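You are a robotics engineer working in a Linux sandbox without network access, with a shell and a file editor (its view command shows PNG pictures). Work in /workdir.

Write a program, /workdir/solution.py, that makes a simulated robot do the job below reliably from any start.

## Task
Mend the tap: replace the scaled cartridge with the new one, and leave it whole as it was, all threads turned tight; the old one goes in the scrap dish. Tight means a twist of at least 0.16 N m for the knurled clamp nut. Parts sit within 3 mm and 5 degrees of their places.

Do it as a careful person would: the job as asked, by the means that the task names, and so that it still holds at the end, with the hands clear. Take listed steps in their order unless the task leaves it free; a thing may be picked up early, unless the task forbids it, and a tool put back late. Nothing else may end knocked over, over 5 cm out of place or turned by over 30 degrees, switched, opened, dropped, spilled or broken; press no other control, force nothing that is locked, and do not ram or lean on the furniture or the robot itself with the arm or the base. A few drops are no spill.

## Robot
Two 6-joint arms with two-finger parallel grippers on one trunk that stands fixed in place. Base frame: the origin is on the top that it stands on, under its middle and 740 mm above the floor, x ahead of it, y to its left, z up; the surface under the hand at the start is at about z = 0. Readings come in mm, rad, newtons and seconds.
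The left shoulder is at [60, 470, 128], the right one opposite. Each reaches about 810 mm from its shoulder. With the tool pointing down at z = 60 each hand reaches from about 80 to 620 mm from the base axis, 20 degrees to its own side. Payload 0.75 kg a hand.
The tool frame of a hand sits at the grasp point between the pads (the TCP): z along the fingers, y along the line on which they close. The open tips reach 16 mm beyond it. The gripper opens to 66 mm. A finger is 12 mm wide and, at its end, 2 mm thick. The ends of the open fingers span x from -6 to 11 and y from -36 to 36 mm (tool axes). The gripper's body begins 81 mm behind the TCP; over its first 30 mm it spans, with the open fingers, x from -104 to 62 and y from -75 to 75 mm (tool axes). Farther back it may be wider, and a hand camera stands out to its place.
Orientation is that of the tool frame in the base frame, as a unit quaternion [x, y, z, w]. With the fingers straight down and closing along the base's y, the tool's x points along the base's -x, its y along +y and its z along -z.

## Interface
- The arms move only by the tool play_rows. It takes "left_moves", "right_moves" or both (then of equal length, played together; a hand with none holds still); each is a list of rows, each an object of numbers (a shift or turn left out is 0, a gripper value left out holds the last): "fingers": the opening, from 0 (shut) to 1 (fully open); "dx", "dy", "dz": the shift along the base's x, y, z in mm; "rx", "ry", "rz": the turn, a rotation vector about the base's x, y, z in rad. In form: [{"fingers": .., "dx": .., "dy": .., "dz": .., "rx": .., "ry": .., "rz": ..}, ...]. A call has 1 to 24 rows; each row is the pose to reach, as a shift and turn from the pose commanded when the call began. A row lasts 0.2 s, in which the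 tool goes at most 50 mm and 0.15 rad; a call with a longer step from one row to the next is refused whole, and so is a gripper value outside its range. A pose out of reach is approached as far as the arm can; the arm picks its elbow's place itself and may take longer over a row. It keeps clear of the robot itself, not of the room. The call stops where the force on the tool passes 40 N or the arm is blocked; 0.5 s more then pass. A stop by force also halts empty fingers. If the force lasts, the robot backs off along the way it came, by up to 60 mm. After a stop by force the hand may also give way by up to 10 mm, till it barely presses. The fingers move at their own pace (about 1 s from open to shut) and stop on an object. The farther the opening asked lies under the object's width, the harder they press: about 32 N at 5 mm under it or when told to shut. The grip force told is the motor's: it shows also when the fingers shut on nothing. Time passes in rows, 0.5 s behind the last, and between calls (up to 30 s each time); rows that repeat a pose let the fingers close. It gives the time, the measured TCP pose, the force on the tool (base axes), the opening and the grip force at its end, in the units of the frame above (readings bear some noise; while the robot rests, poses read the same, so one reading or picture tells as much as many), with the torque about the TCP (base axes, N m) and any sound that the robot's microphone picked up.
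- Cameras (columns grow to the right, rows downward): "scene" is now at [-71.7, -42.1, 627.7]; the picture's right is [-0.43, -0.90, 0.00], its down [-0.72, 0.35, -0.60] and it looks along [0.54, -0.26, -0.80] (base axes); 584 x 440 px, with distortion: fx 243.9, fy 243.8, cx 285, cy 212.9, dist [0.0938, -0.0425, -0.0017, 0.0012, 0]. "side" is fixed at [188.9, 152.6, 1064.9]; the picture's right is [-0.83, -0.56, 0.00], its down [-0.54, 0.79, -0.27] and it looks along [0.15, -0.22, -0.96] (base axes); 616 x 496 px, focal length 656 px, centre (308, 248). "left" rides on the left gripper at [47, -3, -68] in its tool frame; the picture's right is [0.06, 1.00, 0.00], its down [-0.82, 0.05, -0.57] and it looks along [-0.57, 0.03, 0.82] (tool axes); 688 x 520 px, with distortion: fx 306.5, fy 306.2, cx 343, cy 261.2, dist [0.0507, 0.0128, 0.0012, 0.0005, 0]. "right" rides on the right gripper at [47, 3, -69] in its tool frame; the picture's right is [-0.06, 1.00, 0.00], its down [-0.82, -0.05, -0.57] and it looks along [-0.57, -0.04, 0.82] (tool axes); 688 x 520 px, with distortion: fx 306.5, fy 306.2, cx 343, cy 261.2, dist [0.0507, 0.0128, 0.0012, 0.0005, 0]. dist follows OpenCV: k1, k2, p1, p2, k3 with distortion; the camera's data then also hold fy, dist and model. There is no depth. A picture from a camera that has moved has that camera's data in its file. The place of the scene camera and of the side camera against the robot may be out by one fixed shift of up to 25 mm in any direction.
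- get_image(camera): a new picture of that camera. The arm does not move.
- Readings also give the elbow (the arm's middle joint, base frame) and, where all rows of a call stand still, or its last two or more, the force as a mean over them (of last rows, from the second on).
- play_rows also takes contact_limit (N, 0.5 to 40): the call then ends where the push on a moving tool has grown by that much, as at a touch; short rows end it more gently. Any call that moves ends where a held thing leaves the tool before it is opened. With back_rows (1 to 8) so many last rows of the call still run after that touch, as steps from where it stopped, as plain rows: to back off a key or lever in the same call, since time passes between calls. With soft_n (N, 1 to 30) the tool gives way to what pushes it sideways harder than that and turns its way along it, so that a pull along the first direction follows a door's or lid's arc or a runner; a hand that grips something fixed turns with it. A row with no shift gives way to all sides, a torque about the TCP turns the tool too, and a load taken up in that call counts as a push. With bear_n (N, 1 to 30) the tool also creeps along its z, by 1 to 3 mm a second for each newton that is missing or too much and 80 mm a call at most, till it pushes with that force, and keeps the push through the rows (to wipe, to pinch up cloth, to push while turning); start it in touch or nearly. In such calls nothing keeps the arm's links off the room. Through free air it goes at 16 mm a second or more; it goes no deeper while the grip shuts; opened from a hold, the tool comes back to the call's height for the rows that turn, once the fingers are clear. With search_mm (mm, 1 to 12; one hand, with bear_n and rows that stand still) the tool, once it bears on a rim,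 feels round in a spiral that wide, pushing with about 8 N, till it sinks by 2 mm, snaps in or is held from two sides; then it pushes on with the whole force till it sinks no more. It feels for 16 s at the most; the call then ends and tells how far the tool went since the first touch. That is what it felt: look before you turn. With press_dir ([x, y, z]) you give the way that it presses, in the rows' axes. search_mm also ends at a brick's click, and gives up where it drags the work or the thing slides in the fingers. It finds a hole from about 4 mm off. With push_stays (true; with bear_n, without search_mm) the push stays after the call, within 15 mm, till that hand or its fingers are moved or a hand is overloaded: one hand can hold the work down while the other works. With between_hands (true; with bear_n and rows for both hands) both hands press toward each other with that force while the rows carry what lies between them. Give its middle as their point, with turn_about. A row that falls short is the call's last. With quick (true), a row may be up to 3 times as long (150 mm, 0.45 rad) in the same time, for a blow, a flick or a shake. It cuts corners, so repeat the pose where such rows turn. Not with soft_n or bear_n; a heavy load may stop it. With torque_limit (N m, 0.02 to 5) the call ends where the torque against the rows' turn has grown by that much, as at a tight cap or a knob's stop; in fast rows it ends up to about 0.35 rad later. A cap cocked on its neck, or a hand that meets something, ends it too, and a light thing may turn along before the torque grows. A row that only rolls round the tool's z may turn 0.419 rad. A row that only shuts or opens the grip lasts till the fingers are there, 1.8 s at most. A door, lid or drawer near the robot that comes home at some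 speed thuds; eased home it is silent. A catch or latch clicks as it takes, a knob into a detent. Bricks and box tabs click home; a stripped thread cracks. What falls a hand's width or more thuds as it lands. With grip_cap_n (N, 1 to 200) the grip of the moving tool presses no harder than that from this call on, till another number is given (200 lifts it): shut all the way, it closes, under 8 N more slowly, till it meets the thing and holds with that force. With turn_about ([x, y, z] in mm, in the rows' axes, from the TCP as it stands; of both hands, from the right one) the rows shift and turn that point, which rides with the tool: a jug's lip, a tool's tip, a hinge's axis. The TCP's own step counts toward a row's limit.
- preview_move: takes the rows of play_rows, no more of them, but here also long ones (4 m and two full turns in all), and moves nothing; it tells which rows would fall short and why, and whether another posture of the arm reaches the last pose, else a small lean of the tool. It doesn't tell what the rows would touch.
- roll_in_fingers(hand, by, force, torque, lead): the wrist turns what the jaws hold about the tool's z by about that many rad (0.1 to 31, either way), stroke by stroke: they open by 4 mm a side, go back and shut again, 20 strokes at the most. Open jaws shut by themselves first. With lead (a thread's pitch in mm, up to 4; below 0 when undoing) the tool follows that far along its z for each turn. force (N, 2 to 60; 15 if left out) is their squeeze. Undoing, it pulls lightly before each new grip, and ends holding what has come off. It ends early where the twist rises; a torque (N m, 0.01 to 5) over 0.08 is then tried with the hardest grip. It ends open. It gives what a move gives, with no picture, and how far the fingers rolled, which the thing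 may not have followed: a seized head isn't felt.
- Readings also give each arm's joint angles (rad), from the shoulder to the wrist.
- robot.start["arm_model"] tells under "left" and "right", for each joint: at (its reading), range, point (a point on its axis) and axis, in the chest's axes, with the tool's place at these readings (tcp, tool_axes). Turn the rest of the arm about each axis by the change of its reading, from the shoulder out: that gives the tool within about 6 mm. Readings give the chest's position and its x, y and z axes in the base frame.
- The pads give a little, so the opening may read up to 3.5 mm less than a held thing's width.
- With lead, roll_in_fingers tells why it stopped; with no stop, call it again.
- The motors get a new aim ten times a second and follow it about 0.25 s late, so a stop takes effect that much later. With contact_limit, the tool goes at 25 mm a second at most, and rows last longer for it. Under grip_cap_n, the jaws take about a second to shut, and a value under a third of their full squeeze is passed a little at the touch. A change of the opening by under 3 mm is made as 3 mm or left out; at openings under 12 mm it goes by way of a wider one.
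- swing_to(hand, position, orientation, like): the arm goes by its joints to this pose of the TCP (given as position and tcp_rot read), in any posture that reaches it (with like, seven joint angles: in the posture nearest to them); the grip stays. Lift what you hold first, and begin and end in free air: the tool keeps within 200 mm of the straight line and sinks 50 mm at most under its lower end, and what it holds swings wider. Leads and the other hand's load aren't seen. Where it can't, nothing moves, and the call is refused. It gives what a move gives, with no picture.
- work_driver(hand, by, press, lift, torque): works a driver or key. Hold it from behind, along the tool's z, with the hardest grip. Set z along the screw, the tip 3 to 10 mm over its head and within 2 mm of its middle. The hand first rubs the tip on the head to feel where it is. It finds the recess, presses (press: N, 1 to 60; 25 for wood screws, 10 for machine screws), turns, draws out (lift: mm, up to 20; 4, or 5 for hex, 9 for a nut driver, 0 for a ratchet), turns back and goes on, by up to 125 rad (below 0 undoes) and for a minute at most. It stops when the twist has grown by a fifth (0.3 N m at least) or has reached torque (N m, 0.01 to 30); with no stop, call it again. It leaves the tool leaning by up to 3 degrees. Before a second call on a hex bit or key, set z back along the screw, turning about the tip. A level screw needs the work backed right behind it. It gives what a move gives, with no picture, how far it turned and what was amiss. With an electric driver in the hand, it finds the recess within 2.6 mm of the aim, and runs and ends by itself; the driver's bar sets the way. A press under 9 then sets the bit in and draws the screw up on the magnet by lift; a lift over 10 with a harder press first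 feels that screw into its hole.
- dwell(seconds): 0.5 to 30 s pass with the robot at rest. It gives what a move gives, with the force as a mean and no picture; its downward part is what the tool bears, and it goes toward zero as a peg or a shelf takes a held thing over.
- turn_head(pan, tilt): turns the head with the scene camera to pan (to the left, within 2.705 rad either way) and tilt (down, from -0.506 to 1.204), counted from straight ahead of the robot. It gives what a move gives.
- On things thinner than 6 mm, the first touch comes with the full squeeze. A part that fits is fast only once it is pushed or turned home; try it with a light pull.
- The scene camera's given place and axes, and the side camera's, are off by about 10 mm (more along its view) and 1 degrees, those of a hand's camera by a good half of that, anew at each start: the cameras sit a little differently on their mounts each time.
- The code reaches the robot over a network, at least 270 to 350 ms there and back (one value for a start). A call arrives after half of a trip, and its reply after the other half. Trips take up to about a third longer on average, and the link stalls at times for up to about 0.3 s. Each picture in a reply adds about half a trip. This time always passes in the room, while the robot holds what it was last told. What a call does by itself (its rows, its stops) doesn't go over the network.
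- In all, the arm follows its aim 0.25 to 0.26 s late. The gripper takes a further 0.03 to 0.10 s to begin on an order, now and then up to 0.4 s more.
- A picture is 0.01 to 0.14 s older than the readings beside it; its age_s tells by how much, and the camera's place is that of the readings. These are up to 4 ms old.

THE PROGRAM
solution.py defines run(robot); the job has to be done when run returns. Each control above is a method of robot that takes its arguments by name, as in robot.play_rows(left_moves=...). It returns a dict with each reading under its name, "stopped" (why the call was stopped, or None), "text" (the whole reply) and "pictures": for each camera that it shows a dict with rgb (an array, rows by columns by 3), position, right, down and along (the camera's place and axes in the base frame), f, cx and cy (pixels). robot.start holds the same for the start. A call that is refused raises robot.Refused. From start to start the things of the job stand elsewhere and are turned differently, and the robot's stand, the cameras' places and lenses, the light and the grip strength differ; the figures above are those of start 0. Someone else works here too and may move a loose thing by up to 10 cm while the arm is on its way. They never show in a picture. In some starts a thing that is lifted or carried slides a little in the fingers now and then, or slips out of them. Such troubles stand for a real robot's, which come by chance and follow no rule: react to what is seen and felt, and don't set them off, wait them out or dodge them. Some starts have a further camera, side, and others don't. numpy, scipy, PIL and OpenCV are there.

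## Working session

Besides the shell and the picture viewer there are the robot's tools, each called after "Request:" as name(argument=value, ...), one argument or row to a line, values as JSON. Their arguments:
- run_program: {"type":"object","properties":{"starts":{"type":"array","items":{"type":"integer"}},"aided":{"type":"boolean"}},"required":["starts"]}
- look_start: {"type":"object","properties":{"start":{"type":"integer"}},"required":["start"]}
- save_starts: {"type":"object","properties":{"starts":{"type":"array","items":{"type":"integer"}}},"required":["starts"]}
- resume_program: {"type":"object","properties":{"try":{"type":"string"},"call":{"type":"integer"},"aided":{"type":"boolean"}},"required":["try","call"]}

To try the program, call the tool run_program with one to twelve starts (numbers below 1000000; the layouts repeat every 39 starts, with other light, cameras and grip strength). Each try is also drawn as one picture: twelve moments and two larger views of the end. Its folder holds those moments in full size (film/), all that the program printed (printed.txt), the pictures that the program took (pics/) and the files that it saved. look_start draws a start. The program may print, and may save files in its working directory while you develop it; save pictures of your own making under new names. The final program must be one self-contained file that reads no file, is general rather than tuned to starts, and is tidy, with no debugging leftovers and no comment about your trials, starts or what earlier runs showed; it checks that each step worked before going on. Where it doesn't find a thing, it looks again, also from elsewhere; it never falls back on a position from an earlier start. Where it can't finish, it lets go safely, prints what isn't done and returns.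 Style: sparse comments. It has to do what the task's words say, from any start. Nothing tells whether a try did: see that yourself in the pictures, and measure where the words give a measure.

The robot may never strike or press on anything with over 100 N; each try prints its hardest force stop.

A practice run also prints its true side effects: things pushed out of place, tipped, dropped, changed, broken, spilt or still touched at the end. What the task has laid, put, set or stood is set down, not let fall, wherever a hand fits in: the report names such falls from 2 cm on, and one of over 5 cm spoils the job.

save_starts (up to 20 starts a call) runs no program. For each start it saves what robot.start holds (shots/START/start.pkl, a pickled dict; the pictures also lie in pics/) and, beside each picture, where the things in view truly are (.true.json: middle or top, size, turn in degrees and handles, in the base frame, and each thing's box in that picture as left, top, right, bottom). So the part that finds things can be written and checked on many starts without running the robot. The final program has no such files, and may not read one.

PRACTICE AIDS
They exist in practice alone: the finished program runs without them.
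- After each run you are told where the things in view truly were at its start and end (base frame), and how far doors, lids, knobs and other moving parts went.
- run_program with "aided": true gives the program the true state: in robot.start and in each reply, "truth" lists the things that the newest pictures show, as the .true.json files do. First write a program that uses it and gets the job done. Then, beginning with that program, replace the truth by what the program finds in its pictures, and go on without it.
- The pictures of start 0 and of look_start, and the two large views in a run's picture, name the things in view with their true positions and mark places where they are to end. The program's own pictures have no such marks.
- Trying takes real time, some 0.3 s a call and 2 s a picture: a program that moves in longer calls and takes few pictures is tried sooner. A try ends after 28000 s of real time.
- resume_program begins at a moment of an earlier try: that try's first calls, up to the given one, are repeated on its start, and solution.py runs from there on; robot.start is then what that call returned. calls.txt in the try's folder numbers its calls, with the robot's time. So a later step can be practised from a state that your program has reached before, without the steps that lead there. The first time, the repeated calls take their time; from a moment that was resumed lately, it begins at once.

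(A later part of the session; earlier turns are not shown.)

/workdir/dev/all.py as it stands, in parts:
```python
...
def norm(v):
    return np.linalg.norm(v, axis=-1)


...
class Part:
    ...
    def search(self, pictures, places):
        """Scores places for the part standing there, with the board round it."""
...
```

View /workdir/dev/m.png

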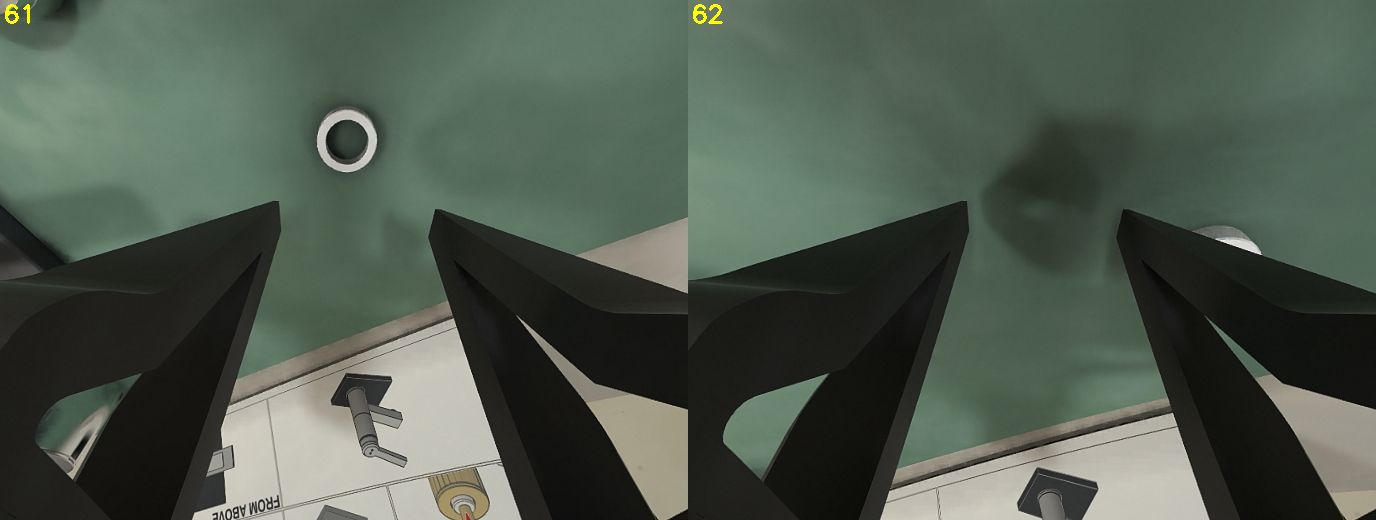

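```bash
cd /workdir && cat > dev/st.py <<'E'
import re,glob,sys,numpy as np,collections
D=collections.defaultdict(list)
for f in sorted(glob.glob('/workdir/runs/*/printed.txt')):
    if int(f.split('/')[-2][:3])<int(sys.argv[1]): continue
    L=open(f).read().split('\n')
    for i,l in enumerate(L):
        m=re.search(r'measure (.*) outline (\S+) colour (\S+) .* at \[(.*)\]',l)
        if not m: continue
        z=float(m[4].split()[2]);held=any('in hand' in x for x in L[i+1:i+4]) and all('measure' in x or 'in hand' in x for x in L[i+1:i+2])
        if held:
            if 'in hand' not in L[i+1]: continue
            o=max(float(re.search(r'outline (\S+)',x)[1]) for x in L[i-2:i+1] if 'outline' in x)
        else: o=float(m[2])
        D[m[1],'held' if held else 'board' if z<20 else 'tap'].append((o,float(m[3]),f.split('/')[-2],l.split()[1]))
for k in sorted(D):
    v=sorted(D[k]);o=np.array([x[0] for x in v]);c=np.array([x[1] for x in v])
    print(f'{k[0]:14s} {k[1]:6s} n={len(v):3d} outline',o[:4],'med',np.median(o).round(2),' colour',np.sort(c)[:3],v[0][2:])
E
python3 dev/st.py 20
```

```text
clamp nut      board  n= 25 outline [0.26 0.36 0.62 0.62] med 0.66  colour [0.55 0.65 0.88] ('020_start2', 'p81')
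clamp nut      held   n= 37 outline [0.56 0.57 0.59 0.6 ] med 0.66  colour [0.99 1.   1.  ] ('023_start67', 'p42')
clamp nut      tap    n=130 outline [0.37 0.53 0.57 0.58] med 0.66  colour [0.79 0.8  0.81] ('025_start44', 'p77')
lever          board  n= 52 outline [0.5  0.5  0.51 0.51] med 0.57  colour [1. 1. 1.] ('020_start2', 'p107')
lever          held   n=200 outline [0.58 0.6  0.6  0.6 ] med 0.65  colour [0.99 0.99 1.  ] ('020_start6', 'p21')
lever          tap    n= 31 outline [0.55 0.57 0.57 0.58] med 0.64  colour [0.98 0.99 1.  ] ('023_start67', 'p18')
limiter ring   board  n= 22 outline [0.63 0.64 0.66 0.67] med 0.74  colour [1. 1. 1.] ('023_start42', 'p87')
limiter ring   held   n= 30 outline [0.6  0.61 0.61 0.61] med 0.67  colour [0.89 0.99 1.  ] ('023_start39', 'p30')
limiter ring   tap    n= 30 outline [0.52 0.54 0.55 0.56] med 0.62  colour [0.78 0.78 0.78] ('023_start67', 'p29')
new cartridge  board  n= 21 outline [0.49 0.5  0.52 0.53] med 0.62  colour [0.72 0.73 0.73] ('025_start44', 'p55')
new cartridge  held   n= 26 outline [0.41 0.44 0.49 0.54] med 0.6  colour [0.59 0.59 0.63] ('020_start2', 'p66')
new cartridge  tap    n= 31 outline [0.35 0.43 0.44 0.53] med 0.64  colour [0.59 0.61 0.61] ('020_start2', 'p65')
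old cartridge  board  n= 18 outline [0.49 0.55 0.55 0.55] med 0.62  colour [0.8  0.8  0.87] ('020_start6', 'p55')
old cartridge  held   n= 24 outline [0.47 0.49 0.52 0.53] med 0.55  colour [0.91 0.92 0.94] ('023_start42', 'p60')
old cartridge  tap    n= 24 outline [0.45 0.45 0.46 0.47] med 0.52  colour [0.64 0.83 0.9 ] ('023_start42', 'p50')
shroud         board  n= 22 outline [0.43 0.44 0.46 0.46] med 0.54  colour [1. 1. 1.] ('023_start42', 'p27')
shroud         held   n= 37 outline [0.54 0.55 0.56 0.56] med 0.61  colour [0.99 1.   1.  ] ('023_start39', 'p25')
shroud         tap    n= 30 outline [0.49 0.52 0.52 0.53] med 0.58  colour [1. 1. 1.] ('023_start67', 'p98')
thrust collar  board  n= 25 outline [0.42 0.42 0.75 0.75] med 0.8  colour [0.96 0.96 1.  ] ('025_start59', 'p62')
thrust collar  held   n= 37 outline [0.54 0.56 0.56 0.56] med 0.65  colour [0.81 0.84 0.91] ('023_start42', 'p46')
thrust collar  tap    n= 31 outline [0.53 0.56 0.6  0.62] med 0.7  colour [0.69 0.76 0.76] ('023_start67', 'p45')
```

```bash
cd /workdir && sed -n '/== 9/,$p' runs/025_start44/printed.txt | grep -v -e settle | cut -c1-190 | tail -95
```

```text
 394 p81     measure limiter ring outline 0.67 colour 1.0 [0.07 0.11 0.13] tilt [-0.24  0.33] spin 0.0 at [348.91  16.68 185.85]
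 394 p81     measure limiter ring outline 0.68 colour 1.0 [-0.28  0.73  0.7 ] tilt [ 0.43 -1.44] spin 0.0 at [348.63  17.41 186.56]
 394 p81     measure limiter ring outline 0.68 colour 1.0 [-0.29  0.77  0.82] tilt [ 0.39 -1.34] spin 0.0 at [348.61  17.45 186.67]
 394 p81     in hand [ 2.84  0.09 20.05] [-3.76 -0.14] width 28.6
 403 p81        drive lag 0.0 res -1.64 went 4.39 miss [0.45 0.73] z 189.89 F [ 12.8 -21.2   6.4] 28.6 
 404 p81        drive lag 3.67 res 0.59 went 0.33 miss [0.18 0.66] z 189.56 F [ 12.3 -19.2   8.2] 28.6 
 405 p81        drive lag 6.76 res -0.39 went 3.9 miss [0.16 0.29] z 185.65 F [  9.9 -14.7   5.9] 28.6 
 406 p81        drive lag 5.19 res -1.72 went 5.07 miss [ 0.53 -0.31] z 180.58 F [ 10.  -16.9   4.9] 28.6 
 407 p81        drive lag 0.56 res -3.37 went 8.13 miss [ 0.58 -0.2 ] z 172.45 F [ 13.3 -20.7   4.2] 28.6 
 408 p81        drive lag 0.51 res -1.46 went 4.05 miss [ 0.13 -0.32] z 168.41 F [ 13.3 -19.9   5.9] 28.6 
 409 p81        drive lag 4.55 res 1.21 went -0.03 miss [ 0.18 -0.34] z 168.44 F [ 11.4 -17.2   7.9] 28.6 
 410 p81        drive lag 11.35 res 3.68 went 0.2 miss [ 0.05 -0.22] z 168.24 F [  9.3 -15.8   9.9] 28.6 
 411 p81        drive lag 18.33 res 4.48 went 0.01 miss [ 0.07 -0.35] z 168.23 F [ 4.5 -6.   8.3] 28.6 
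 412 p81        drive lag 25.21 res 9.17 went 0.13 miss [ 0.19 -0.39] z 168.1 F [ 4.4 -6.7 13.2] 28.6 
 416 p82     look 39 40 [347.29  18.51] 63.93 [-0.57 -0.29 -0.59 -0.46 -0.67  0.12]
 416 p82     measure limiter ring outline 0.61 colour 0.81 [-0.74  1.05  1.32] tilt [0. 0.] spin 0.0 at [345.38  19.97 150.32]
 416 p82     measure limiter ring outline 0.6 colour 0.81 [ 0.2  -0.56  0.  ] tilt [0. 0.] spin 0.0 at [345.58  19.4  149.  ]
 416 p82     stem 0.66 [-1.21  0.8 ]
 416 p82  == 11 fit the shroud t 760 real 1179
 416 p82   plan shroud fit_on left [-40.15   8.  ] [347.29  18.51  98.  ]
 418 p83     look 34 48 [347.79  17.57] 64.07 [ 0.18 -0.    0.22 -0.18  0.22 -0.25]
 418 p83     measure shroud outline 0.5 colour 1.0 [-1.05  0.61  0.  ] tilt [0. 0.] spin 0.0 at [350.28 224.92   8.  ]
 421 p84     look 19 25 [347.13  17.26] 64.06 [-0.    0.4   0.39  0.02  0.2   0.  ]
 421 p84     measure shroud outline 0.59 colour 1.0 [0.26 0.17 0.  ] tilt [0. 0.] spin 0.0 at [350.53 225.09   8.  ]
 423 p84     grip 50.7 33.0
 425 p85     look 41 41 [347.76  17.17] 64.02 [ 0.22 -0.39 -0.21  0.35  0.   -0.06]
 425 p85     measure shroud outline 0.66 colour 1.0 [ 0.17  0.   -0.09] tilt [ 0.09 -0.23] spin 0.0 at [349.71 225.78  85.48]
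 425 p85     measure shroud outline 0.67 colour 1.0 [ 0.1  -0.08  0.01] tilt [-0.04 -0.12] spin 0.0 at [349.81 225.71  85.48]
 425 p85     measure shroud outline 0.67 colour 1.0 [ 0.1  -0.08  0.01] tilt [-0.05 -0.12] spin 0.0 at [349.81 225.7   85.48]
 425 p85     in hand [ 7.72  0.11 47.43] [-8.2 -0.2] width 50.7
 427 p86     look 27 27 [347.24  17.75] 63.79 [-0.65 -0.01 -0.27 -0.22 -0.43  0.42]
 427 p86     measure shroud outline 0.63 colour 1.0 [0.11 0.06 0.07] tilt [-0.1  -0.22] spin 0.0 at [349.63  17.57 181.39]
 427 p86     measure shroud outline 0.63 colour 1.0 [ 0.11 -0.09  0.  ] tilt [-0.28 -0.04] spin 0.0 at [349.74  17.49 181.39]
 427 p86     measure shroud outline 0.63 colour 1.0 [ 0.1 -0.1  0. ] tilt [-0.28 -0.04] spin 0.0 at [349.73  17.48 181.39]
 427 p86     in hand [ 7.68  0.23 47.37] [-8.2 -0.2] width 50.7
 430 p87     look 28 28 [346.95  18.07] 63.83 [-0.33 -0.41 -0.34 -0.4  -0.14 -0.08]
 430 p87     measure shroud outline 0.68 colour 1.0 [-0.05 -0.15 -0.25] tilt [ 0.39 -0.37] spin 0.0 at [346.34  18.59 154.77]
 430 p87     measure shroud outline 0.68 colour 1.0 [ 0.07 -0.09  0.01] tilt [ 0.33 -0.31] spin 0.0 at [346.41  18.5  154.78]
 430 p87     measure shroud outline 0.68 colour 1.0 [ 0.08 -0.08  0.01] tilt [ 0.32 -0.3 ] spin 0.0 at [346.41  18.51 154.78]
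 430 p87     in hand [ 7.63  0.09 47.63] [-8.2 -0.2] width 50.7
 440 p87        drive lag 1.86 res -0.72 went 2.14 miss [-0.92  1.73] z 198.65 F [  9.7 -15.7   6. ] 50.7 
 441 p87        drive lag 5.08 res 1.62 went 4.78 miss [-0.75  1.16] z 193.87 F [ 10.3 -17.    8.7] 50.7 
 442 p87        drive lag 8.56 res 2.8 went 0.03 miss [-0.67  1.05] z 193.85 F [ 10.7 -15.7   9.7] 50.7 
 443 p87        drive lag 15.56 res 2.26 went -0.01 miss [-0.64  0.75] z 193.86 F [ 0.2 -0.3  4.5] 50.7 
 444 p87        drive lag 12.9 res -0.3 went 9.67 miss [ 1.84 -3.31] z 184.19 F [ 2.1 -3.3  2.7] 50.7 
 445 p87        drive lag 13.42 res 2.0 went 2.97 miss [ 1.49 -1.91] z 181.22 F [ 0.7 -1.9  4.6] 50.7 
 446 p87        drive lag 9.3 res 1.21 went 7.63 miss [ 0.88 -0.7 ] z 173.59 F [ 3.7 -6.3  5. ] 50.7 
 447 p87        drive lag 8.95 res -0.38 went 3.85 miss [-0.25  0.8 ] z 169.74 F [ 4.  -8.6  3.8] 50.7 
 448 p87        drive lag 8.88 res 0.37 went 3.57 miss [-0.37  0.66] z 166.17 F [ 3.8 -8.5  4.5] 50.7 
 449 p87        drive lag 7.19 res -1.31 went 5.19 miss [-0.49  0.66] z 160.98 F [ 5.5 -9.5  3.1] 50.7 
 450 p87        drive lag 6.3 res -1.12 went 4.39 miss [-0.67  0.79] z 156.59 F [  6.4 -10.3   3.5] 50.7 
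 451 p87        drive lag 3.72 res -1.61 went 6.08 miss [-0.38  0.7 ] z 150.51 F [  7.7 -12.2   3.4] 50.7 
 452 p87        drive lag 4.2 res 6.74 went 3.02 miss [-0.56  0.61] z 147.49 F [-2.4  1.5  8.5] 50.7 
 453 p87        drive lag 7.56 res 10.85 went 0.15 miss [-0.59  0.67] z 147.35 F [ 3.4 -6.  14.7] 50.7 
 454 p87        drive lag 14.37 res 10.64 went 0.19 miss [-0.65  0.65] z 147.16 F [-4.9  7.8 11.2] 50.7 
 455 p87        drive lag 21.23 res 16.35 went 0.14 miss [-0.73  0.71] z 147.02 F [-0.3 -0.2 19. ] 50.7 
 456 p87        drive lag 23.59 res 17.51 went 1.14 miss [-0.13  0.3 ] z 145.88 F [ 2.3 -3.4 21. ] 50.7 snap
 460 p88     look 25 25 [347.11  18.34] 63.82 [-0.42 -0.32 -0.26 -0.39 -0.07 -0.03]
 460 p88     measure shroud outline 0.61 colour 1.0 [ 0.04 -0.16 -0.42] tilt [0. 0.] spin 0.0 at [347.19  17.65  97.58]
 460 p88     measure shroud outline 0.58 colour 1.0 [-0.13  0.06  0.  ] tilt [0. 0.] spin 0.0 at [347.06  17.72  98.  ]
 460 p88     stem 0.6 [-1.5  0.7]
 460 p88  == 12 fit the lever t 831 real 1298
 460 p88   plan lever fit_on left [-96.63   4.  ] [345.49  19.11 160.  ]
 462 p89     look 36 37 [348.43  18.39] 63.77 [-0.11 -0.51 -0.51  0.1  -0.3   0.07]
 462 p89     measure lever outline 0.64 colour 1.0 [-0.24  1.81  0.  ] tilt [0. 0.] spin 0.12 at [219.17 103.23   8.  ]
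 465 p90     look 14 14 [348.95  18.51] 63.91 [ 0.89 -0.37 -0.21 -0.01 -0.12 -0.48]
 465 p90     measure lever outline 0.6 colour 1.0 [0.   0.36 0.  ] tilt [0. 0.] spin -0.23 at [219.17 103.59   8.  ]
 466 p90     grip 47.3 32.6
 468 p91     look 21 24 [348.54  18.59] 63.87 [ 0.16 -0.32 -0.31  0.07 -0.17 -0.14]
 468 p91     measure lever outline 0.65 colour 1.0 [ 0.05 -0.1  -0.49] tilt [-0.14 -0.66] spin -0.4 at [219.94 105.25  84.79]
 468 p91     measure lever outline 0.66 colour 1.0 [-0.09 -0.15 -0.01] tilt [-0.04  0.2 ] spin 0.15 at [219.86 105.1   84.78]
 468 p91     measure lever outline 0.66 colour 1.0 [-0.01 -0.08 -0.01] tilt [-0.05  0.11] spin 0.16 at [219.93 105.17  84.78]
 468 p91     in hand [ 4.9   0.06 22.08] [-4.21 -0.06] width 47.3
 470 p92     look 19 19 [347.85  18.42] 63.87 [ 0.1  -0.06  0.03  0.08  0.09  0.05]
 470 p92     measure lever outline 0.63 colour 1.0 [-0.19  0.04  0.07] tilt [ 0.51 -0.19] spin -0.09 at [346.83  19.36 180.89]
 470 p92     measure lever outline 0.64 colour 1.0 [ 0.03 -0.24 -0.11] tilt [0.73 0.89] spin 0.32 at [346.86  19.12 180.77]
 470 p92     measure lever outline 0.64 colour 1.0 [-0.06 -0.3  -0.12] tilt [0.75 0.96] spin 0.21 at [346.76  19.06 180.76]
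 470 p92     in hand [ 4.9  -0.14 22.01] [-4.21 -0.06] width 47.3
 474 p92        drive lag 0.09 res -1.67 went 3.91 miss [-0.82  1.28] z 195.81 F [ 13.1 -20.6   6.4] 47.3 
 475 p92        drive lag 0.0 res -1.27 went 4.08 miss [-0.11  0.34] z 191.72 F [ 12.5 -19.9   6.5] 47.3 
 476 p92        drive lag 0.0 res -2.69 went 4.72 miss [0.29 0.56] z 187.0 F [ 15.1 -21.9   5.7] 47.3 
 477 p92        drive lag 0.87 res -2.85 went 3.13 miss [-0.46  1.08] z 183.88 F [ 15.3 -22.5   5.6] 47.3 
 478 p92        drive lag 5.0 res -0.84 went -0.13 miss [-0.46  0.94] z 184.01 F [ 14.1 -21.5   7.3] 47.3 
 479 p92        drive lag 11.75 res 2.88 went 0.25 miss [-0.52  0.83] z 183.76 F [ 12.3 -19.2  10.4] 47.3 
 480 p92        drive lag 18.99 res -0.76 went -0.23 miss [-0.25  0.46] z 183.99 F [ 3.5 -6.4  3. ] 47.3 
 481 p92        drive lag 25.02 res 8.47 went 0.97 miss [-0.37  0.5 ] z 183.02 F [ 10.  -17.3  15.4] 47.3 
 482 p92        drive lag 31.83 res 12.1 went 0.19 miss [-0.39  0.43] z 182.83 F [  7.6 -13.9  18.1] 47.3 
 483 p92        drive lag 36.95 res 11.15 went 1.87 miss [-0.67 -0.71] z 180.96 F [-3.6  4.7 12. ] 47.3 
 484 p92        drive lag 39.83 res 13.33 went 0.62 miss [-0.52 -0.88] z 180.34 F [ 1.9 -2.9 16.4] 47.0 
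 485 p92        drive lag 42.44 res 21.02 went 4.39 miss [-1.33 -1.27] z 175.95 F [ 12.3 -16.2  28.1] 46.8 snap
 489 p93     look 20 20 [347.42  18.68] 63.74 [-0.15 -0.06 -0.23 -0.05 -0.35  0.19]
 489 p93     measure lever outline 0.62 colour 1.0 [ 0.03 -2.18  0.53] tilt [0. 0.] spin 3.17 at [346.95  18.68 160.53]
 489 p93     measure lever outline 0.61 colour 1.0 [-0.06 -0.32  0.  ] tilt [0. 0.] spin 2.3 at [346.89  18.36 160.  ]
 489 p93  == 13 take the hands away t 880 real 1393
real 1398 cpu 50 calls 490 pics 93 t 886
```

```bash
cd /workdir && cat > dev/st2.py <<'E'
import re,glob,sys,numpy as np
A=[]
for f in sorted(glob.glob('/workdir/runs/*/printed.txt')):
    if int(f.split('/')[-2][:3])<int(sys.argv[1]): continue
    L=open(f).read().split('\n');step=''
    for i,l in enumerate(L):
        if '==' in l: step=' '.join(l.split('==')[1].split()[:-4])
        m=re.search(r'look (\d+) (\d+) \[(.*?)\]',l)
        if not m or step.startswith('0'): continue
        a,s=int(m[1]),int(m[2]);t=np.array(m[3].split(),float)
        n=next((x for x in L[i+1:i+4] if 'measure' in x),None)
        at=n and np.linalg.norm(np.array(re.search(r'at \[(.*)\]',n)[1].split(),float)[:2]-t)<25
        A.append((a,s,bool(at)))
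        if s>=6 and a<0.62*s or at and s<16: print(f.split('/')[-2],l.split()[1],step,a,s,at)
A=np.array(A);print(len(A),A[:,2].sum(),np.percentile(A[A[:,2]>0,1],[1,5,25,50]))
E
python3 dev/st2.py 20; sed -n '/== 9/,/== 10/p' runs/025_start44/printed.txt | grep -v settle | tail -32 | cut -c1-170
```

```text
020_start2 p82 9 fit the clamp nut 16 28 False
020_start2 p84 9 fit the clamp nut 5 21 False
020_start6 p71 9 fit the clamp nut 6 20 False
022_start2 p23 9 fit the clamp nut 5 21 False
022_start2 p24 9 fit the clamp nut 17 30 False
023_start39 p21 1 take off the lever 12 21 False
023_start39 p22 1 take off the lever 10 18 False
023_start39 p26 2 take off the shroud 18 35 False
023_start39 p28 3 take off the limiter ring 28 57 True
023_start39 p42 4 take off the clamp nut 15 25 False
023_start39 p47 5 take off the thrust collar 0 18 False
023_start39 p48 5 take off the thrust collar 2 22 False
023_start39 p53 6 put the old cartridge in the scrap dish 24 40 False
023_start39 p57 7 fit the new cartridge 12 12 True
023_start42 p50 6 put the old cartridge in the scrap dish 26 62 True
023_start42 p63 7 fit the new cartridge 4 7 False
023_start42 p86 10 fit the limiter ring 14 28 False
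023_start42 p91 11 fit the shroud 15 27 False
023_start42 p92 11 fit the shroud 4 11 False
023_start42 p93 11 fit the shroud 20 39 False
023_start67 p18 1 take off the lever 14 14 True
023_start67 p20 1 take off the lever 14 14 True
023_start67 p24 2 take off the shroud 14 14 True
023_start67 p34 4 take off the clamp nut 13 13 True
023_start67 p40 4 take off the clamp nut 14 14 True
023_start67 p82 9 fit the clamp nut 14 14 True
023_start67 p90 10 fit the limiter ring 0 6 False
023_start67 p93 11 fit the shroud 26 45 False
025_start44 p59 8 fit the thrust collar 7 14 False
025_start44 p61 8 fit the thrust collar 5 12 False
025_start44 p77 9 fit the clamp nut 10 35 True
025_start44 p78 10 fit the limiter ring 10 22 False
025_start59 p26 2 take off the shroud 12 27 False
025_start59 p27 2 take off the shroud 2 14 False
025_start78 p21 1 take off the lever 8 15 False
025_start78 p22 1 take off the lever 7 13 False
025_start78 p26 2 take off the shroud 15 30 False
025_start78 p27 2 take off the shroud 8 21 False
025_start78 p47 5 take off the thrust collar 0 14 False
025_start78 p48 5 take off the thrust collar 0 12 False
025_start78 p57 7 fit the new cartridge 13 13 True
025_start78 p86 11 fit the shroud 11 25 False
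025_start78 p87 11 fit the shroud 0 10 False
025_start78 p89 11 fit the shroud 8 37 True
839 544 [14.   19.15 21.   36.  ]
 339 p73     turn 0.92 [0.02 0.33 0.04] [ 5.4 -7.2 -0.8] 44.0 137.21
 340 p73     turn 2.79 [-0.28  0.1   0.04] [ 2.4 -4.6 -0.4] 44.0 136.8
 344 p74     look 55 55 [355.3   16.89] 67.95 [ 0.22 -0.42  0.06  0.49  0.48  0.28]
 344 p74     measure clamp nut outline 0.7 colour 0.9 [-0.16  0.19 -1.47] tilt [0. 0.] spin 0.0 at [355.04  16.61 107.93]
 345 p74     grip 45.1 15.5 [-0.39  0.03  0.  ]
 346 p74        drive lag 3.03 res -0.84 went -0.03 miss [-0.17  0.22] z 137.89 F [  9.6 -14.4   4.5] 45.1 
 347 p74     turn -0.94 [-0.13 -0.09  0.08] [ 2.2 -3.3  0.1] 45.1 137.75
 348 p74     turn 0.92 [-0.12  0.11  0.05] [-2.8  3.9 -0.2] 44.8 137.86
 349 p74     turn 2.79 [-0.17 -0.14  0.08] [ 1.9 -1.8 -1.1] 44.8 137.73
 353 p75     look 55 55 [355.01  17.09] 67.81 [ 0.19 -0.58 -0.12  0.35  0.35  0.26]
 353 p75     measure clamp nut outline 0.7 colour 0.89 [ 0.16  0.17 -1.59] tilt [0. 0.] spin 0.0 at [354.91  16.98 106.34]
 354 p75     grip 45.4 15.9 [ 0.17 -0.17 -0.07]
 355 p75        drive lag 2.99 res 0.92 went 0.01 miss [0.04 0.02] z 139.31 F [ 11.6 -17.4   7. ] 45.4 
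 356 p75     turn -0.94 [-0.28 -0.07  0.07] [-8.1 12.1 -8.5] 45.4 138.93
 357 p75     turn 0.92 [-0.04  0.29  0.07] [-2.   2.5 -1.9] 45.4 139.05
 358 p75     turn 2.79 [0.06 0.17 0.07] [-1.   0.3 -3.7] 45.4 139.3
 362 p76     look 56 56 [354.99  17.05] 67.81 [ 0.35 -0.09  0.07  0.43  0.16  0.07]
 362 p76     measure clamp nut outline 0.73 colour 0.89 [-0.17  0.06 -1.45] tilt [0. 0.] spin 0.0 at [354.72  17.   104.89]
 366 p76     grip 44.0 16.3 [ 0.2   0.23 -0.01]
 367 p76        drive lag 2.93 res -2.99 went 0.07 miss [0.04 0.09] z 138.56 F [ 5.4 -8.2  0.9] 44.0 
 368 p76     turn -2.1 [-0.32 -0.12  0.09] [-5.8 10.3 -6.5] 44.0 138.45
 369 p76     turn -1.4 [-0.06  0.    0.07] [-3.1  2.2 -2.8] 44.0 138.16
 370 p76     turn -0.73 [ 0.21 -0.05  0.32] [  5.7 -11.7  -0.3] 44.0 138.13
 372 p76     turn -0.69 [-0.27 -0.17  0.34] [-3.1  1.4 -2.2] 43.7 138.13
 373 p76     turn -0.65 [-0.47 -0.33  0.38] [-9.8 11.7 -7.5] 43.7 138.29
 374 p76     turn -0.61 [-0.45  0.03  0.37] [-3.4  0.9 -3. ] 43.7 138.26
 375 p76     turn -0.59 [-0.3   0.03  0.6 ] [-1.  -3.2 -0.4] 43.7 138.27
 383 p77     look 10 35 [353.34  17.32] 67.73 [-0.28 -0.25 -0.17 -0.15  0.01  0.01]
 383 p77     search 33 64 [347.38  18.28] [360.    31.     7.43]
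 383 p77     measure clamp nut outline 0.37 colour 1.0 [-5.15 -2.53 -6.44] tilt [0. 0.] spin 0.0 at [349.58  14.47  98.44]
 383 p77     stem 0.27 [2.36 1.01]
 383 p77  == 10 fit the limiter ring t 705 real 1096
```

```bash
cd /workdir && for r in 023_start67 023_start42 025_start78 020_start2 020_start6; do echo $r; sed -n '/== 9/,/== 10/p' runs/$r/printed.txt | grep -e " turn " | tail -7 | cut -c1-130; done
```

```text
023_start67
 405 p85     turn 2.81 [-0.04  0.04  0.06] [ 7.5 -9.4 -0.1] 45.4 138.17
 413 p86     turn -2.1 [ 0.17  0.37 -0.01] [-0.4 -0.9 -0.3] 45.4 139.93
 414 p86     turn -1.4 [ 0.07 -0.08  0.06] [-2.   2.4 -0.7] 44.3 141.41
 415 p86     turn -0.72 [-0.31 -0.13  0.31] [-2.6  2.7 -2.6] 44.3 141.43
 417 p86     turn -0.7 [-0.28  0.01  0.3 ] [ 4.  -5.4  0. ] 43.6 141.42
 418 p86     turn -0.68 [-0.26  0.04  0.34] [ 5.3 -7.2 -0.4] 43.6 141.41
 419 p86     turn -0.65 [-0.34 -0.02  0.37] [ 2.1 -3.6 -0.1] 43.6 141.42
023_start42
 401 p83     turn 0.93 [-0.18  0.15  0.04] [  9.5 -12.9   2.9] 44.5 138.06
 402 p83     turn 2.79 [0.04 0.25 0.09] [ 11.5 -15.9   5.2] 44.5 137.93
 413 p84     turn -2.1 [-0.08  0.13  0.04] [ 1.  -1.7  0.5] 45.6 136.87
 414 p84     turn -1.41 [0.06 0.19 0.06] [ 1.1 -3.   0.1] 45.6 136.85
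 415 p84     turn -0.72 [0.17 0.01 0.19] [  7.1 -10.5   1.3] 45.2 136.92
 416 p84     turn -0.04 [-0.12  0.    0.4 ] [-0.5 -1.6  1.3] 44.5 136.7
 418 p84     turn -0.02 [-0.12  0.01  0.48] [-4.2  2.9  0.3] 44.2 136.7
025_start78
 448 p79     turn -0.73 [-0.04 -0.18  0.31] [ 0.  -0.3  1.8] 43.9 135.84
 450 p79     turn -0.7 [ 0.09 -0.26  0.35] [-2.5 -5.3  1. ] 43.7 136.12
 451 p79     turn -0.66 [ 0.13 -0.31  0.39] [-5.6 -9.1  0.4] 43.7 136.12
 452 p79     turn -0.62 [-0.18 -0.21  0.37] [-1.1 -4.   3.3] 43.7 136.12
 453 p79     turn -0.58 [ 0.05 -0.35  0.37] [-3.  -5.4  0.9] 43.7 136.12
 454 p79     turn -0.54 [-0.11 -0.28  0.37] [ 0.7 -0.2  3.2] 43.7 136.12
 455 p79     turn -0.54 [ 0.08 -0.23  0.7 ] [ 0.9 -0.1  2.4] 43.7 136.12
020_start2
 545 p93     turn 2.8 [-0.14 -0.09  0.09] [ 0.4 -0.6  6.3] 44.5 137.31
 554 p94     turn -2.1 [0.32 0.32 0.04] [ 2.  -2.4 10.6] 45.2 136.39
 555 p94     turn -1.4 [0.38 0.   0.08] [-1.9  3.7  5.1] 45.2 136.13
 556 p94     turn -0.7 [0.41 0.19 0.14] [  6.4 -11.2  11.3] 44.1 135.25
 557 p94     turn -0.0 [-0.16  0.07  0.2 ] [-3.1  4.   2.5] 44.5 134.49
 558 p94     turn 0.66 [0.27 0.1  0.45] [ 1.5 -2.5  4.5] 44.1 133.95
 560 p94     turn 0.67 [0.23 0.1  0.8 ] [ 2.5 -5.6  7.7] 43.7 133.92
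020_start6
 386 p80     turn 2.79 [ 0.05 -0.14  0.09] [ 0.4 -0.1 -0.5] 44.6 135.82
 394 p81     turn -2.1 [0.06 0.03 0.07] [-1.8 -2.6  3.5] 44.3 135.59
 395 p81     turn -1.41 [ 0.05 -0.09  0.06] [-1.1 -2.4  5.1] 44.3 135.59
 396 p81     turn -0.72 [-0.08  0.32  0.19] [2.2 2.5 5.8] 44.3 135.37
 397 p81     turn -0.01 [-0.1  -0.07  0.15] [1.3 0.4 3.6] 44.5 134.61
 398 p81     turn 0.65 [ 0.33 -0.11  0.5 ] [-2.8 -6.   0.5] 44.3 134.52
 400 p81     turn 0.65 [ 0.31 -0.16  0.84] [-2.6 -7.6  0.1] 43.9 134.52
```

```bash
cd /workdir && for r in 023_start67 023_start42 025_start78 020_start2 020_start6 025_start44; do echo $r; sed -n '/== 9/,/== 11/p' runs/$r/printed.txt | grep -e " look " -e "== 10" -e "measure clamp" | grep -B4 -A1 "== 10" | cut -c1-150; done; cat runs/024_start67/printed.txt | grep -v settle | cut -c1-120 | head -60; sed -n 366,385p runs/025_start44/calls.txt
```

```text
023_start67
 409 p86     look 48 48 [399.98  27.94] 65.97 [-0.37 -0.08 -0.12 -0.14 -0.13  0.63]
 409 p86     measure clamp nut outline 0.67 colour 0.94 [ 0.06  0.   -1.22] tilt [0. 0.] spin 0.0 at [400.55  28.24 104.97]
 427 p87     look 26 26 [398.56  29.06] 65.66 [-0.09 -0.23 -0.29 -0.25 -0.17 -0.16]
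 427 p87     measure clamp nut outline 0.6 colour 1.0 [-0.86 -0.22 -0.98] tilt [0. 0.] spin 0.0 at [398.27  29.15 103.99]
 427 p87  == 10 fit the limiter ring t 784 real 1309
 429 p88     look 0 5 [398.51  29.05] 65.67 [ 0.57 -0.48 -1.12  0.41 -0.85  0.06]
023_start42
 406 p84     look 64 64 [402.69  58.16] 118.05 [ 0.53  0.13  0.11  0.31 -0.11 -0.08]
 406 p84     measure clamp nut outline 0.68 colour 0.94 [-0.12  0.   -1.62] tilt [0. 0.] spin 0.0 at [402.54  57.93 104.97]
 426 p85     look 39 39 [402.68  59.18] 118.0 [-0.12 -0.2  -0.18 -0.01 -0.09  0.19]
 426 p85     measure clamp nut outline 0.64 colour 1.0 [ 0.21  0.4  -0.69] tilt [0. 0.] spin 0.0 at [402.73  59.34 104.28]
 426 p85  == 10 fit the limiter ring t 765 real 1261
 428 p86     look 14 28 [402.89  58.22] 117.39 [ 0.81 -0.45  0.1   0.48  0.23 -0.4 ]
025_start78
 440 p79     look 33 33 [325.83 -64.77] 84.29 [-0.16 -0.33 -0.29 -0.21 -0.11 -0.14]
 440 p79     measure clamp nut outline 0.67 colour 1.0 [ 0.1  -0.24 -1.52] tilt [0. 0.] spin 0.0 at [325.8  -64.44 105.33]
 463 p80     look 64 64 [325.28 -65.75] 84.11 [-0.71  0.32 -0.09 -0.99 -0.18 -0.14]
 463 p80     measure clamp nut outline 0.69 colour 1.0 [-0.14 -0.24 -0.76] tilt [0. 0.] spin 0.0 at [325.11 -65.67 104.57]
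 463 p80  == 10 fit the limiter ring t 849 real 1364
 465 p81     look 14 20 [324.98 -64.45] 84.2 [-0.57 -0.33 -0.23 -0.52 -0.03 -0.1 ]
020_start2
 549 p94     look 53 53 [315.91  37.6 ] 54.61 [-0.13 -0.35  0.07  0.27  0.46  0.55]
 549 p94     measure clamp nut outline 0.69 colour 0.89 [ 0.3  0.1 -1.6] tilt [0. 0.] spin 0.0 at [316.01  37.54 104.71]
 568 p95     look 47 47 [315.36  38.69] 54.5 [ 0.23 -0.11 -0.08  0.44 -0.    0.15]
 568 p95     measure clamp nut outline 0.66 colour 1.0 [-0.14 -0.16 -1.52] tilt [0. 0.] spin 0.0 at [315.32  38.47 103.19]
 568 p95  == 10 fit the limiter ring t 966 real 1678
 570 p96     look 16 16 [315.69  37.85] 54.42 [-0.49  0.72  0.56 -0.8   0.26  0.03]
020_start6
 390 p81     look 37 37 [379.72 -62.19] 52.8 [ 0.13 -0.3  -0.17  0.13 -0.05 -0.12]
 390 p81     measure clamp nut outline 0.7 colour 1.0 [ 0.    0.16 -1.08] tilt [0. 0.] spin 0.0 at [379.62 -61.86 105.45]
 408 p82     look 88 88 [379.17 -63.27] 52.72 [-0.42  0.23  0.1   0.04 -0.03  0.45]
 408 p82     measure clamp nut outline 0.67 colour 1.0 [-0.14 -0.35 -0.38] tilt [0. 0.] spin 0.0 at [378.93 -63.28 105.08]
 408 p82  == 10 fit the limiter ring t 732 real 1186
 410 p83     look 61 61 [378.45 -61.11] 52.57 [ 0.12  0.63  0.4  -0.21  0.02 -0.13]
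025_start44
 362 p76     look 56 56 [354.99  17.05] 67.81 [ 0.35 -0.09  0.07  0.43  0.16  0.07]
 362 p76     measure clamp nut outline 0.73 colour 0.89 [-0.17  0.06 -1.45] tilt [0. 0.] spin 0.0 at [354.72  17.   104.89]
 383 p77     look 10 35 [353.34  17.32] 67.73 [-0.28 -0.25 -0.17 -0.15  0.01  0.01]
 383 p77     measure clamp nut outline 0.37 colour 1.0 [-5.15 -2.53 -6.44] tilt [0. 0.] spin 0.0 at [349.58  14.47  98.44]
 383 p77  == 10 fit the limiter ring t 705 real 1096
 385 p78     look 10 22 [353.37  16.91] 67.58 [-0.03  0.54  0.29 -0.57  0.12 -0.27]
 429 p1      look 29 30 [398.    29.28] 65.33 [ 0.01 -0.23 -0.2  -0.33 -0.08 -0.38]
 429 p1      measure clamp nut outline 0.59 colour 1.0 [0.47 0.23 0.  ] tilt [0. 0.] spin 0.0 at [398.19  29.6  104.  ]
 429 p1         T clamp nut [390.  26.] z [104.0, 145.0] yaw 93.0 tilt 0
 431 p2      look 17 17 [398.17  29.41] 65.31 [-0.18 -0.18 -0.14 -0.41  0.01 -0.2 ]
 431 p2      measure clamp nut outline 0.6 colour 0.99 [0.03 0.08 0.  ] tilt [0. 0.] spin 0.0 at [398.39  29.81 104.  ]
 436 p3      look 31 31 [398.38  29.42] 65.48 [-0.24  0.37  0.35 -0.58  0.31  0.2 ]
 436 p3      measure clamp nut outline 0.68 colour 0.91 [0.27 0.   0.45] tilt [0. 0.] spin 0.0 at [398.87  29.82 104.45]
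 436 p3         T clamp nut [390.  26.] z [104.0, 145.0] yaw 93.0 tilt 0
 436 p3         T tap [390.3  26.5] z [8.0, 116.0] yaw -115.0 tilt 0
 437 p3      grip 44.3 33.2 [0.16 0.11 0.01]
 438 p3      undo 0.97 -0.12 43.9
 439 p3      undo 0.95 -0.28 43.9
 440 p3      undo 0.91 -0.3 43.9
 441 p3      undo 0.86 -0.29 43.9
 442 p3      undo 0.82 -0.19 43.9
 443 p3      undo 0.78 -0.16 43.9
 444 p3      undo 0.73 -0.14 43.9
 445 p3      undo 0.69 -0.12 43.9
 446 p3      undo 0.65 -0.06 43.9
 447 p3      undo 0.61 -0.07 43.9
 448 p3      undo 0.57 -0.05 43.9
 449 p3      undo 0.53 -0.09 43.9
 450 p3      undo 0.49 -0.05 43.9
 451 p3      undo 0.45 -0.05 43.9
 452 p3      undo 0.41 -0.09 43.9
 453 p3      undo 0.37 -0.08 43.9
 454 p3      undo 0.33 -0.03 43.9
 455 p3      undo 0.29 -0.03 43.9
 456 p3      undo -0.01 -0.08 43.9
 457 p3      undo -0.31 -0.05 43.9
 458 p3      undo -0.61 -0.06 43.9
 459 p3      undo -0.91 -0.04 43.9
real 115 cpu 2 calls 39 pics 3 t 838
366 681.7 s play_rows
367 683.1 s play_rows
368 684.6 s play_rows
369 686.0 s play_rows
370 687.5 s play_rows
371 688.9 s play_rows
372 690.1 s play_rows
373 691.4 s play_rows
374 692.6 s play_rows
375 693.8 s play_rows
376 695.1 s play_rows
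377 696.7 s play_rows
378 698.1 s play_rows
379 699.8 s play_rows
380 701.0 s play_rows
381 702.4 s play_rows
382 704.9 s play_rows
383 705.2 s get_image
384 710.3 s play_rows
385 710.6 s get_image
```

```bash
cd /workdir && sed -n '/== 7/,/== 8/p' runs/025_start78/printed.txt | grep -v -e settle | cut -c1-150 | sed -n '14,200p' | sed 's/  */ /g'
```

```text
 234 p57 measure new cartridge outline 0.59 colour 0.72 [-0.33 0.14 -0.19] tilt [-0.16 0.08] spin 0.0 at [327.78 -65.17 127.73]
 234 p57 measure new cartridge outline 0.6 colour 0.72 [ 0.19 -0.1 -0.58] tilt [ 0.64 -0.71] spin 0.0 at [327.97 -65.27 127.15]
 234 p57 measure new cartridge outline 0.6 colour 0.71 [ 0.11 -0.11 -0.52] tilt [ 0.57 -0.65] spin 0.0 at [327.9 -65.29 127.21]
 234 p57 in hand [11.87 0.11 41.52] [-20.63 -0.19] width 28.3
 239 p57 drive lag 3.79 res -2.6 went 0.21 miss [-0.84 0.94] z 163.77 F [ 6.3 -17.3 2.9] 28.3 
 240 p57 drive lag 2.4 res -2.37 went 8.39 miss [-0.47 0.48] z 155.38 F [ 9.3 -21.2 3.9] 28.3 
 241 p57 drive lag 6.38 res -0.03 went 0.02 miss [-0.46 0.34] z 155.36 F [ 7.3 -18.1 5.7] 28.3 
 242 p57 drive lag 13.28 res 4.25 went 0.1 miss [-0.48 0.21] z 155.26 F [ 4.9 -13. 9.2] 28.3 
 243 p57 drive lag 20.27 res 2.24 went 0.01 miss [-0.57 0.07] z 155.26 F [ 5.2 -10.7 6.7] 28.3 
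 244 p57 drive lag 26.96 res 6.98 went 0.31 miss [-0.7 -0.08] z 154.94 F [ 7.3 -16.1 12.8] 28.3 
 245 p57 drive lag 33.92 res 8.85 went 0.04 miss [-0.56 -0.36] z 154.9 F [ 5.1 -9.5 13.5] 28.3 
 246 p57 drive lag 39.03 res 12.4 went 1.89 miss [ 0.08 -1.08] z 153.01 F [ 7.9 -15.1 18.4] 28.3 
 247 p57 drive lag 41.52 res 10.27 went 1.01 miss [ 0.54 -1.92] z 152.0 F [ 2.8 -3. 13.7] 28.3 
 248 p57 drive lag 44.84 res 16.9 went 3.68 miss [ 0.63 -1.76] z 148.32 F [ 5.2 -11.6 22.3] 28.2 
 249 p57 drive lag 47.44 res 17.56 went 0.9 miss [ 0.18 -1.88] z 147.42 F [ 6.2 -10.6 22.9] 28.2 
 250 p57 drive lag 48.73 res 17.41 went 2.21 miss [ 0.28 -1.5 ] z 145.21 F [ 6.4 -13.4 23.2] 28.2 
 251 p57 drive lag 49.74 res 17.07 went 2.5 miss [ 0.17 -1.36] z 142.72 F [ 6.1 -12.2 22.6] 28.2 
 252 p57 drive lag 52.76 res 21.29 went 0.48 miss [ 0.14 -1.44] z 142.24 F [ 6.8 -11.4 27. ] 28.2 
 253 p57 drive lag 56.22 res 17.45 went 0.04 miss [ 0.25 -1.22] z 142.2 F [ 3.5 -2. 21.2] 28.2 
 254 p57 drive lag 59.64 res 18.53 went 0.08 miss [ 0.26 -1.26] z 142.12 F [-3.1 12.3 19.6] 28.2 
 258 p58 look 23 23 [326.48 -65.83] 84.32 [-0.09 -0.47 -0.75 0.6 -0.74 0.64]
 258 p58 measure new cartridge outline 0.64 colour 0.77 [0. 0. 1.37] tilt [-1.77 4.34] spin 0.0 at [326.48 -65.83 100.5 ]
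 265 p58 drive lag 2.03 res -2.95 went 1.97 miss [ 0.64 -2.26] z 155.85 F [ 7.2 -17.4 2.5] 23.1 
 266 p58 drive lag 5.33 res -2.0 went 0.7 miss [ 0.08 -1.63] z 155.15 F [ 6.2 -15.5 3.1] 23.1 
 267 p58 drive lag 11.33 res 0.41 went 1.0 miss [-0.14 -1.48] z 154.15 F [ 0.9 -5.7 3.6] 23.3 
 268 p58 drive lag 18.22 res 5.98 went 0.11 miss [-0.34 -1.47] z 154.04 F [ 3.6 -11.4 10.7] 23.4 
 269 p58 drive lag 25.26 res 5.78 went -0.04 miss [-0.38 -1.63] z 154.08 F [ 1.8 -4.6 9.2] 23.1 
 270 p58 drive lag 32.3 res 10.25 went -0.04 miss [-0.37 -1.66] z 154.12 F [ 5.6 -10.8 15.3] 23.1 
 271 p58 drive lag 39.25 res 13.12 went 0.05 miss [-0.37 -1.85] z 154.07 F [ 6.3 -12.5 18.7] 23.1 
 272 p58 drive lag 46.22 res 12.41 went 0.03 miss [-0.5 -1.87] z 154.04 F [ 1.6 -0.1 15.5] 23.0 
 273 p58 drive lag 52.99 res 19.72 went 0.23 miss [-0.63 -2.03] z 153.81 F [ 7.8 -15.2 26.3] 23.0 
 274 p58 drive lag 56.4 res 16.91 went 0.1 miss [-0.73 -2.13] z 153.72 F [ 4.8 -7.6 21.8] 23.0 
 275 p58 drive lag 59.67 res 21.28 went 0.22 miss [-0.56 -2.26] z 153.49 F [ 10.4 -17.9 28.6] 22.9 
 276 p58 drive lag 63.08 res 17.36 went 0.1 miss [-0.52 -2.52] z 153.4 F [ 2.1 0.5 20.7] 22.9 
 277 p58 drive lag 66.43 res 19.84 went 0.15 miss [-0.55 -2.58] z 153.25 F [ 6.3 -7.5 25. ] 22.9 
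 278 p58 drive lag 69.83 res 21.34 went 0.1 miss [-0.45 -2.79] z 153.15 F [ 4.2 -3.7 25.8] 22.9 
 279 p58 drive lag 73.33 res 25.29 went -0.0 miss [-0.45 -2.79] z 153.15 F [ 5. -4.5 30.2] 22.9 
 280 p58 drive lag 76.73 res 22.97 went 0.09 miss [-0.31 -2.97] z 153.05 F [ 2.2 0.9 26.6] 22.8 
 281 p58 drive lag 80.13 res 24.61 went 0.1 miss [-0.12 -3.11] z 152.95 F [ 3.8 -1.1 28.8] 22.8 
 282 p58 STOP stopped in row 3 (left hand): the force on the tool passed its limit at 40 N (the readings are from after the stop); the commanded p
 282 p58 drive lag inf res 1.33 went -0.27 miss [ 0.52 -3.12] z 153.22 F [ 3. -7.3 5. ] 22.9 
 288 p59 look 16 16 [325.93 -65.35] 84.42 [-0.08 -0.61 -0.69 0.22 -0.53 0.25]
 288 p59 measure new cartridge outline 0.65 colour 0.77 [0. 0. 0.58] tilt [-0.86 4.71] spin 0.0 at [325.93 -65.35 99.83]
 294 p59 drive lag 0.0 res 2.03 went 4.63 miss [ 0.1 -4.27] z 153.36 F [ 2.5 -6.5 5.6] 23.3 
 295 p59 drive lag 4.48 res 5.92 went -0.48 miss [-0.95 -1.86] z 153.84 F [ 2.7 -5.9 9.7] 23.5 
 296 p59 drive lag 11.4 res 8.07 went 0.08 miss [-1.53 -1.58] z 153.76 F [-0.4 3.7 10.2] 23.5 
 297 p59 drive lag 18.34 res 11.08 went 0.06 miss [-1.63 -1.67] z 153.7 F [ 3.2 -6.4 15.4] 23.3 
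 298 p59 drive lag 25.41 res 13.8 went -0.07 miss [-1.58 -1.79] z 153.77 F [ 4. -7.7 18.6] 23.1 
 299 p59 drive lag 32.45 res 14.27 went -0.04 miss [-1.8 -1.75] z 153.81 F [ 3.2 -2.6 18.2] 23.0 
 300 p59 drive lag 35.89 res 12.66 went 0.06 miss [-1.43 -2.15] z 153.75 F [-0.1 7. 14.6] 22.9 
 301 p59 drive lag 42.9 res 20.71 went -0.01 miss [-1.41 -2.07] z 153.76 F [ 1.2 2.1 24.2] 23.1 
 302 p59 drive lag 46.4 res 18.08 went 0.0 miss [-1.37 -2.33] z 153.76 F [ 4.4 -3.3 22.5] 22.8 
 303 p59 drive lag 49.91 res 23.62 went -0.01 miss [-1.39 -2.33] z 153.77 F [ 5.3 -6.7 29.1] 23.0 
 304 p59 drive lag 53.21 res 24.65 went 0.19 miss [-1.16 -2.5 ] z 153.58 F [ 5.2 -9.7 30.7] 22.9 
 305 p59 drive lag 56.7 res 24.08 went 0.01 miss [-1.07 -2.65] z 153.57 F [ 3.8 -2.6 28.8] 22.8 
 306 p59 drive lag 60.2 res 26.08 went 0.0 miss [-0.93 -2.81] z 153.57 F [ 9.1 -14.4 33.3] 22.8 
 307 p59 drive lag 63.7 res 26.82 went 0.01 miss [-0.92 -3.02] z 153.56 F [ 6.4 -8.4 32.9] 22.6 
 308 p59 drive lag 67.12 res 27.43 went 0.07 miss [-0.95 -2.96] z 153.49 F [ 7. -9.6 33.8] 22.5 
 309 p59 STOP stopped in row 3 (left hand): the force on the tool passed its limit at 44 N (the readings are from after the stop); the commanded p
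 309 p59 drive lag inf res 0.76 went -0.3 miss [-0.32 -2.69] z 153.78 F [-1. 1.2 2.7] 23.1 
 315 p60 look 18 18 [325.58 -64.73] 84.41 [-0.06 -0.5 -0.86 0.6 -0.79 0.59]
 315 p60 measure new cartridge outline 0.63 colour 0.77 [0. 0. 0.58] tilt [-0.47 4.56] spin 0.0 at [325.58 -64.73 99.5 ]
 315 p60 measure new cartridge outline 0.62 colour 0.77 [0. 0. 0.] tilt [0.37 3.61] spin 0.0 at [325.58 -64.73 98. ]
 315 p60 stem 0.62 [0.37 3.61]
 315 p60 == 8 fit the thrust collar t 588 real 894
```

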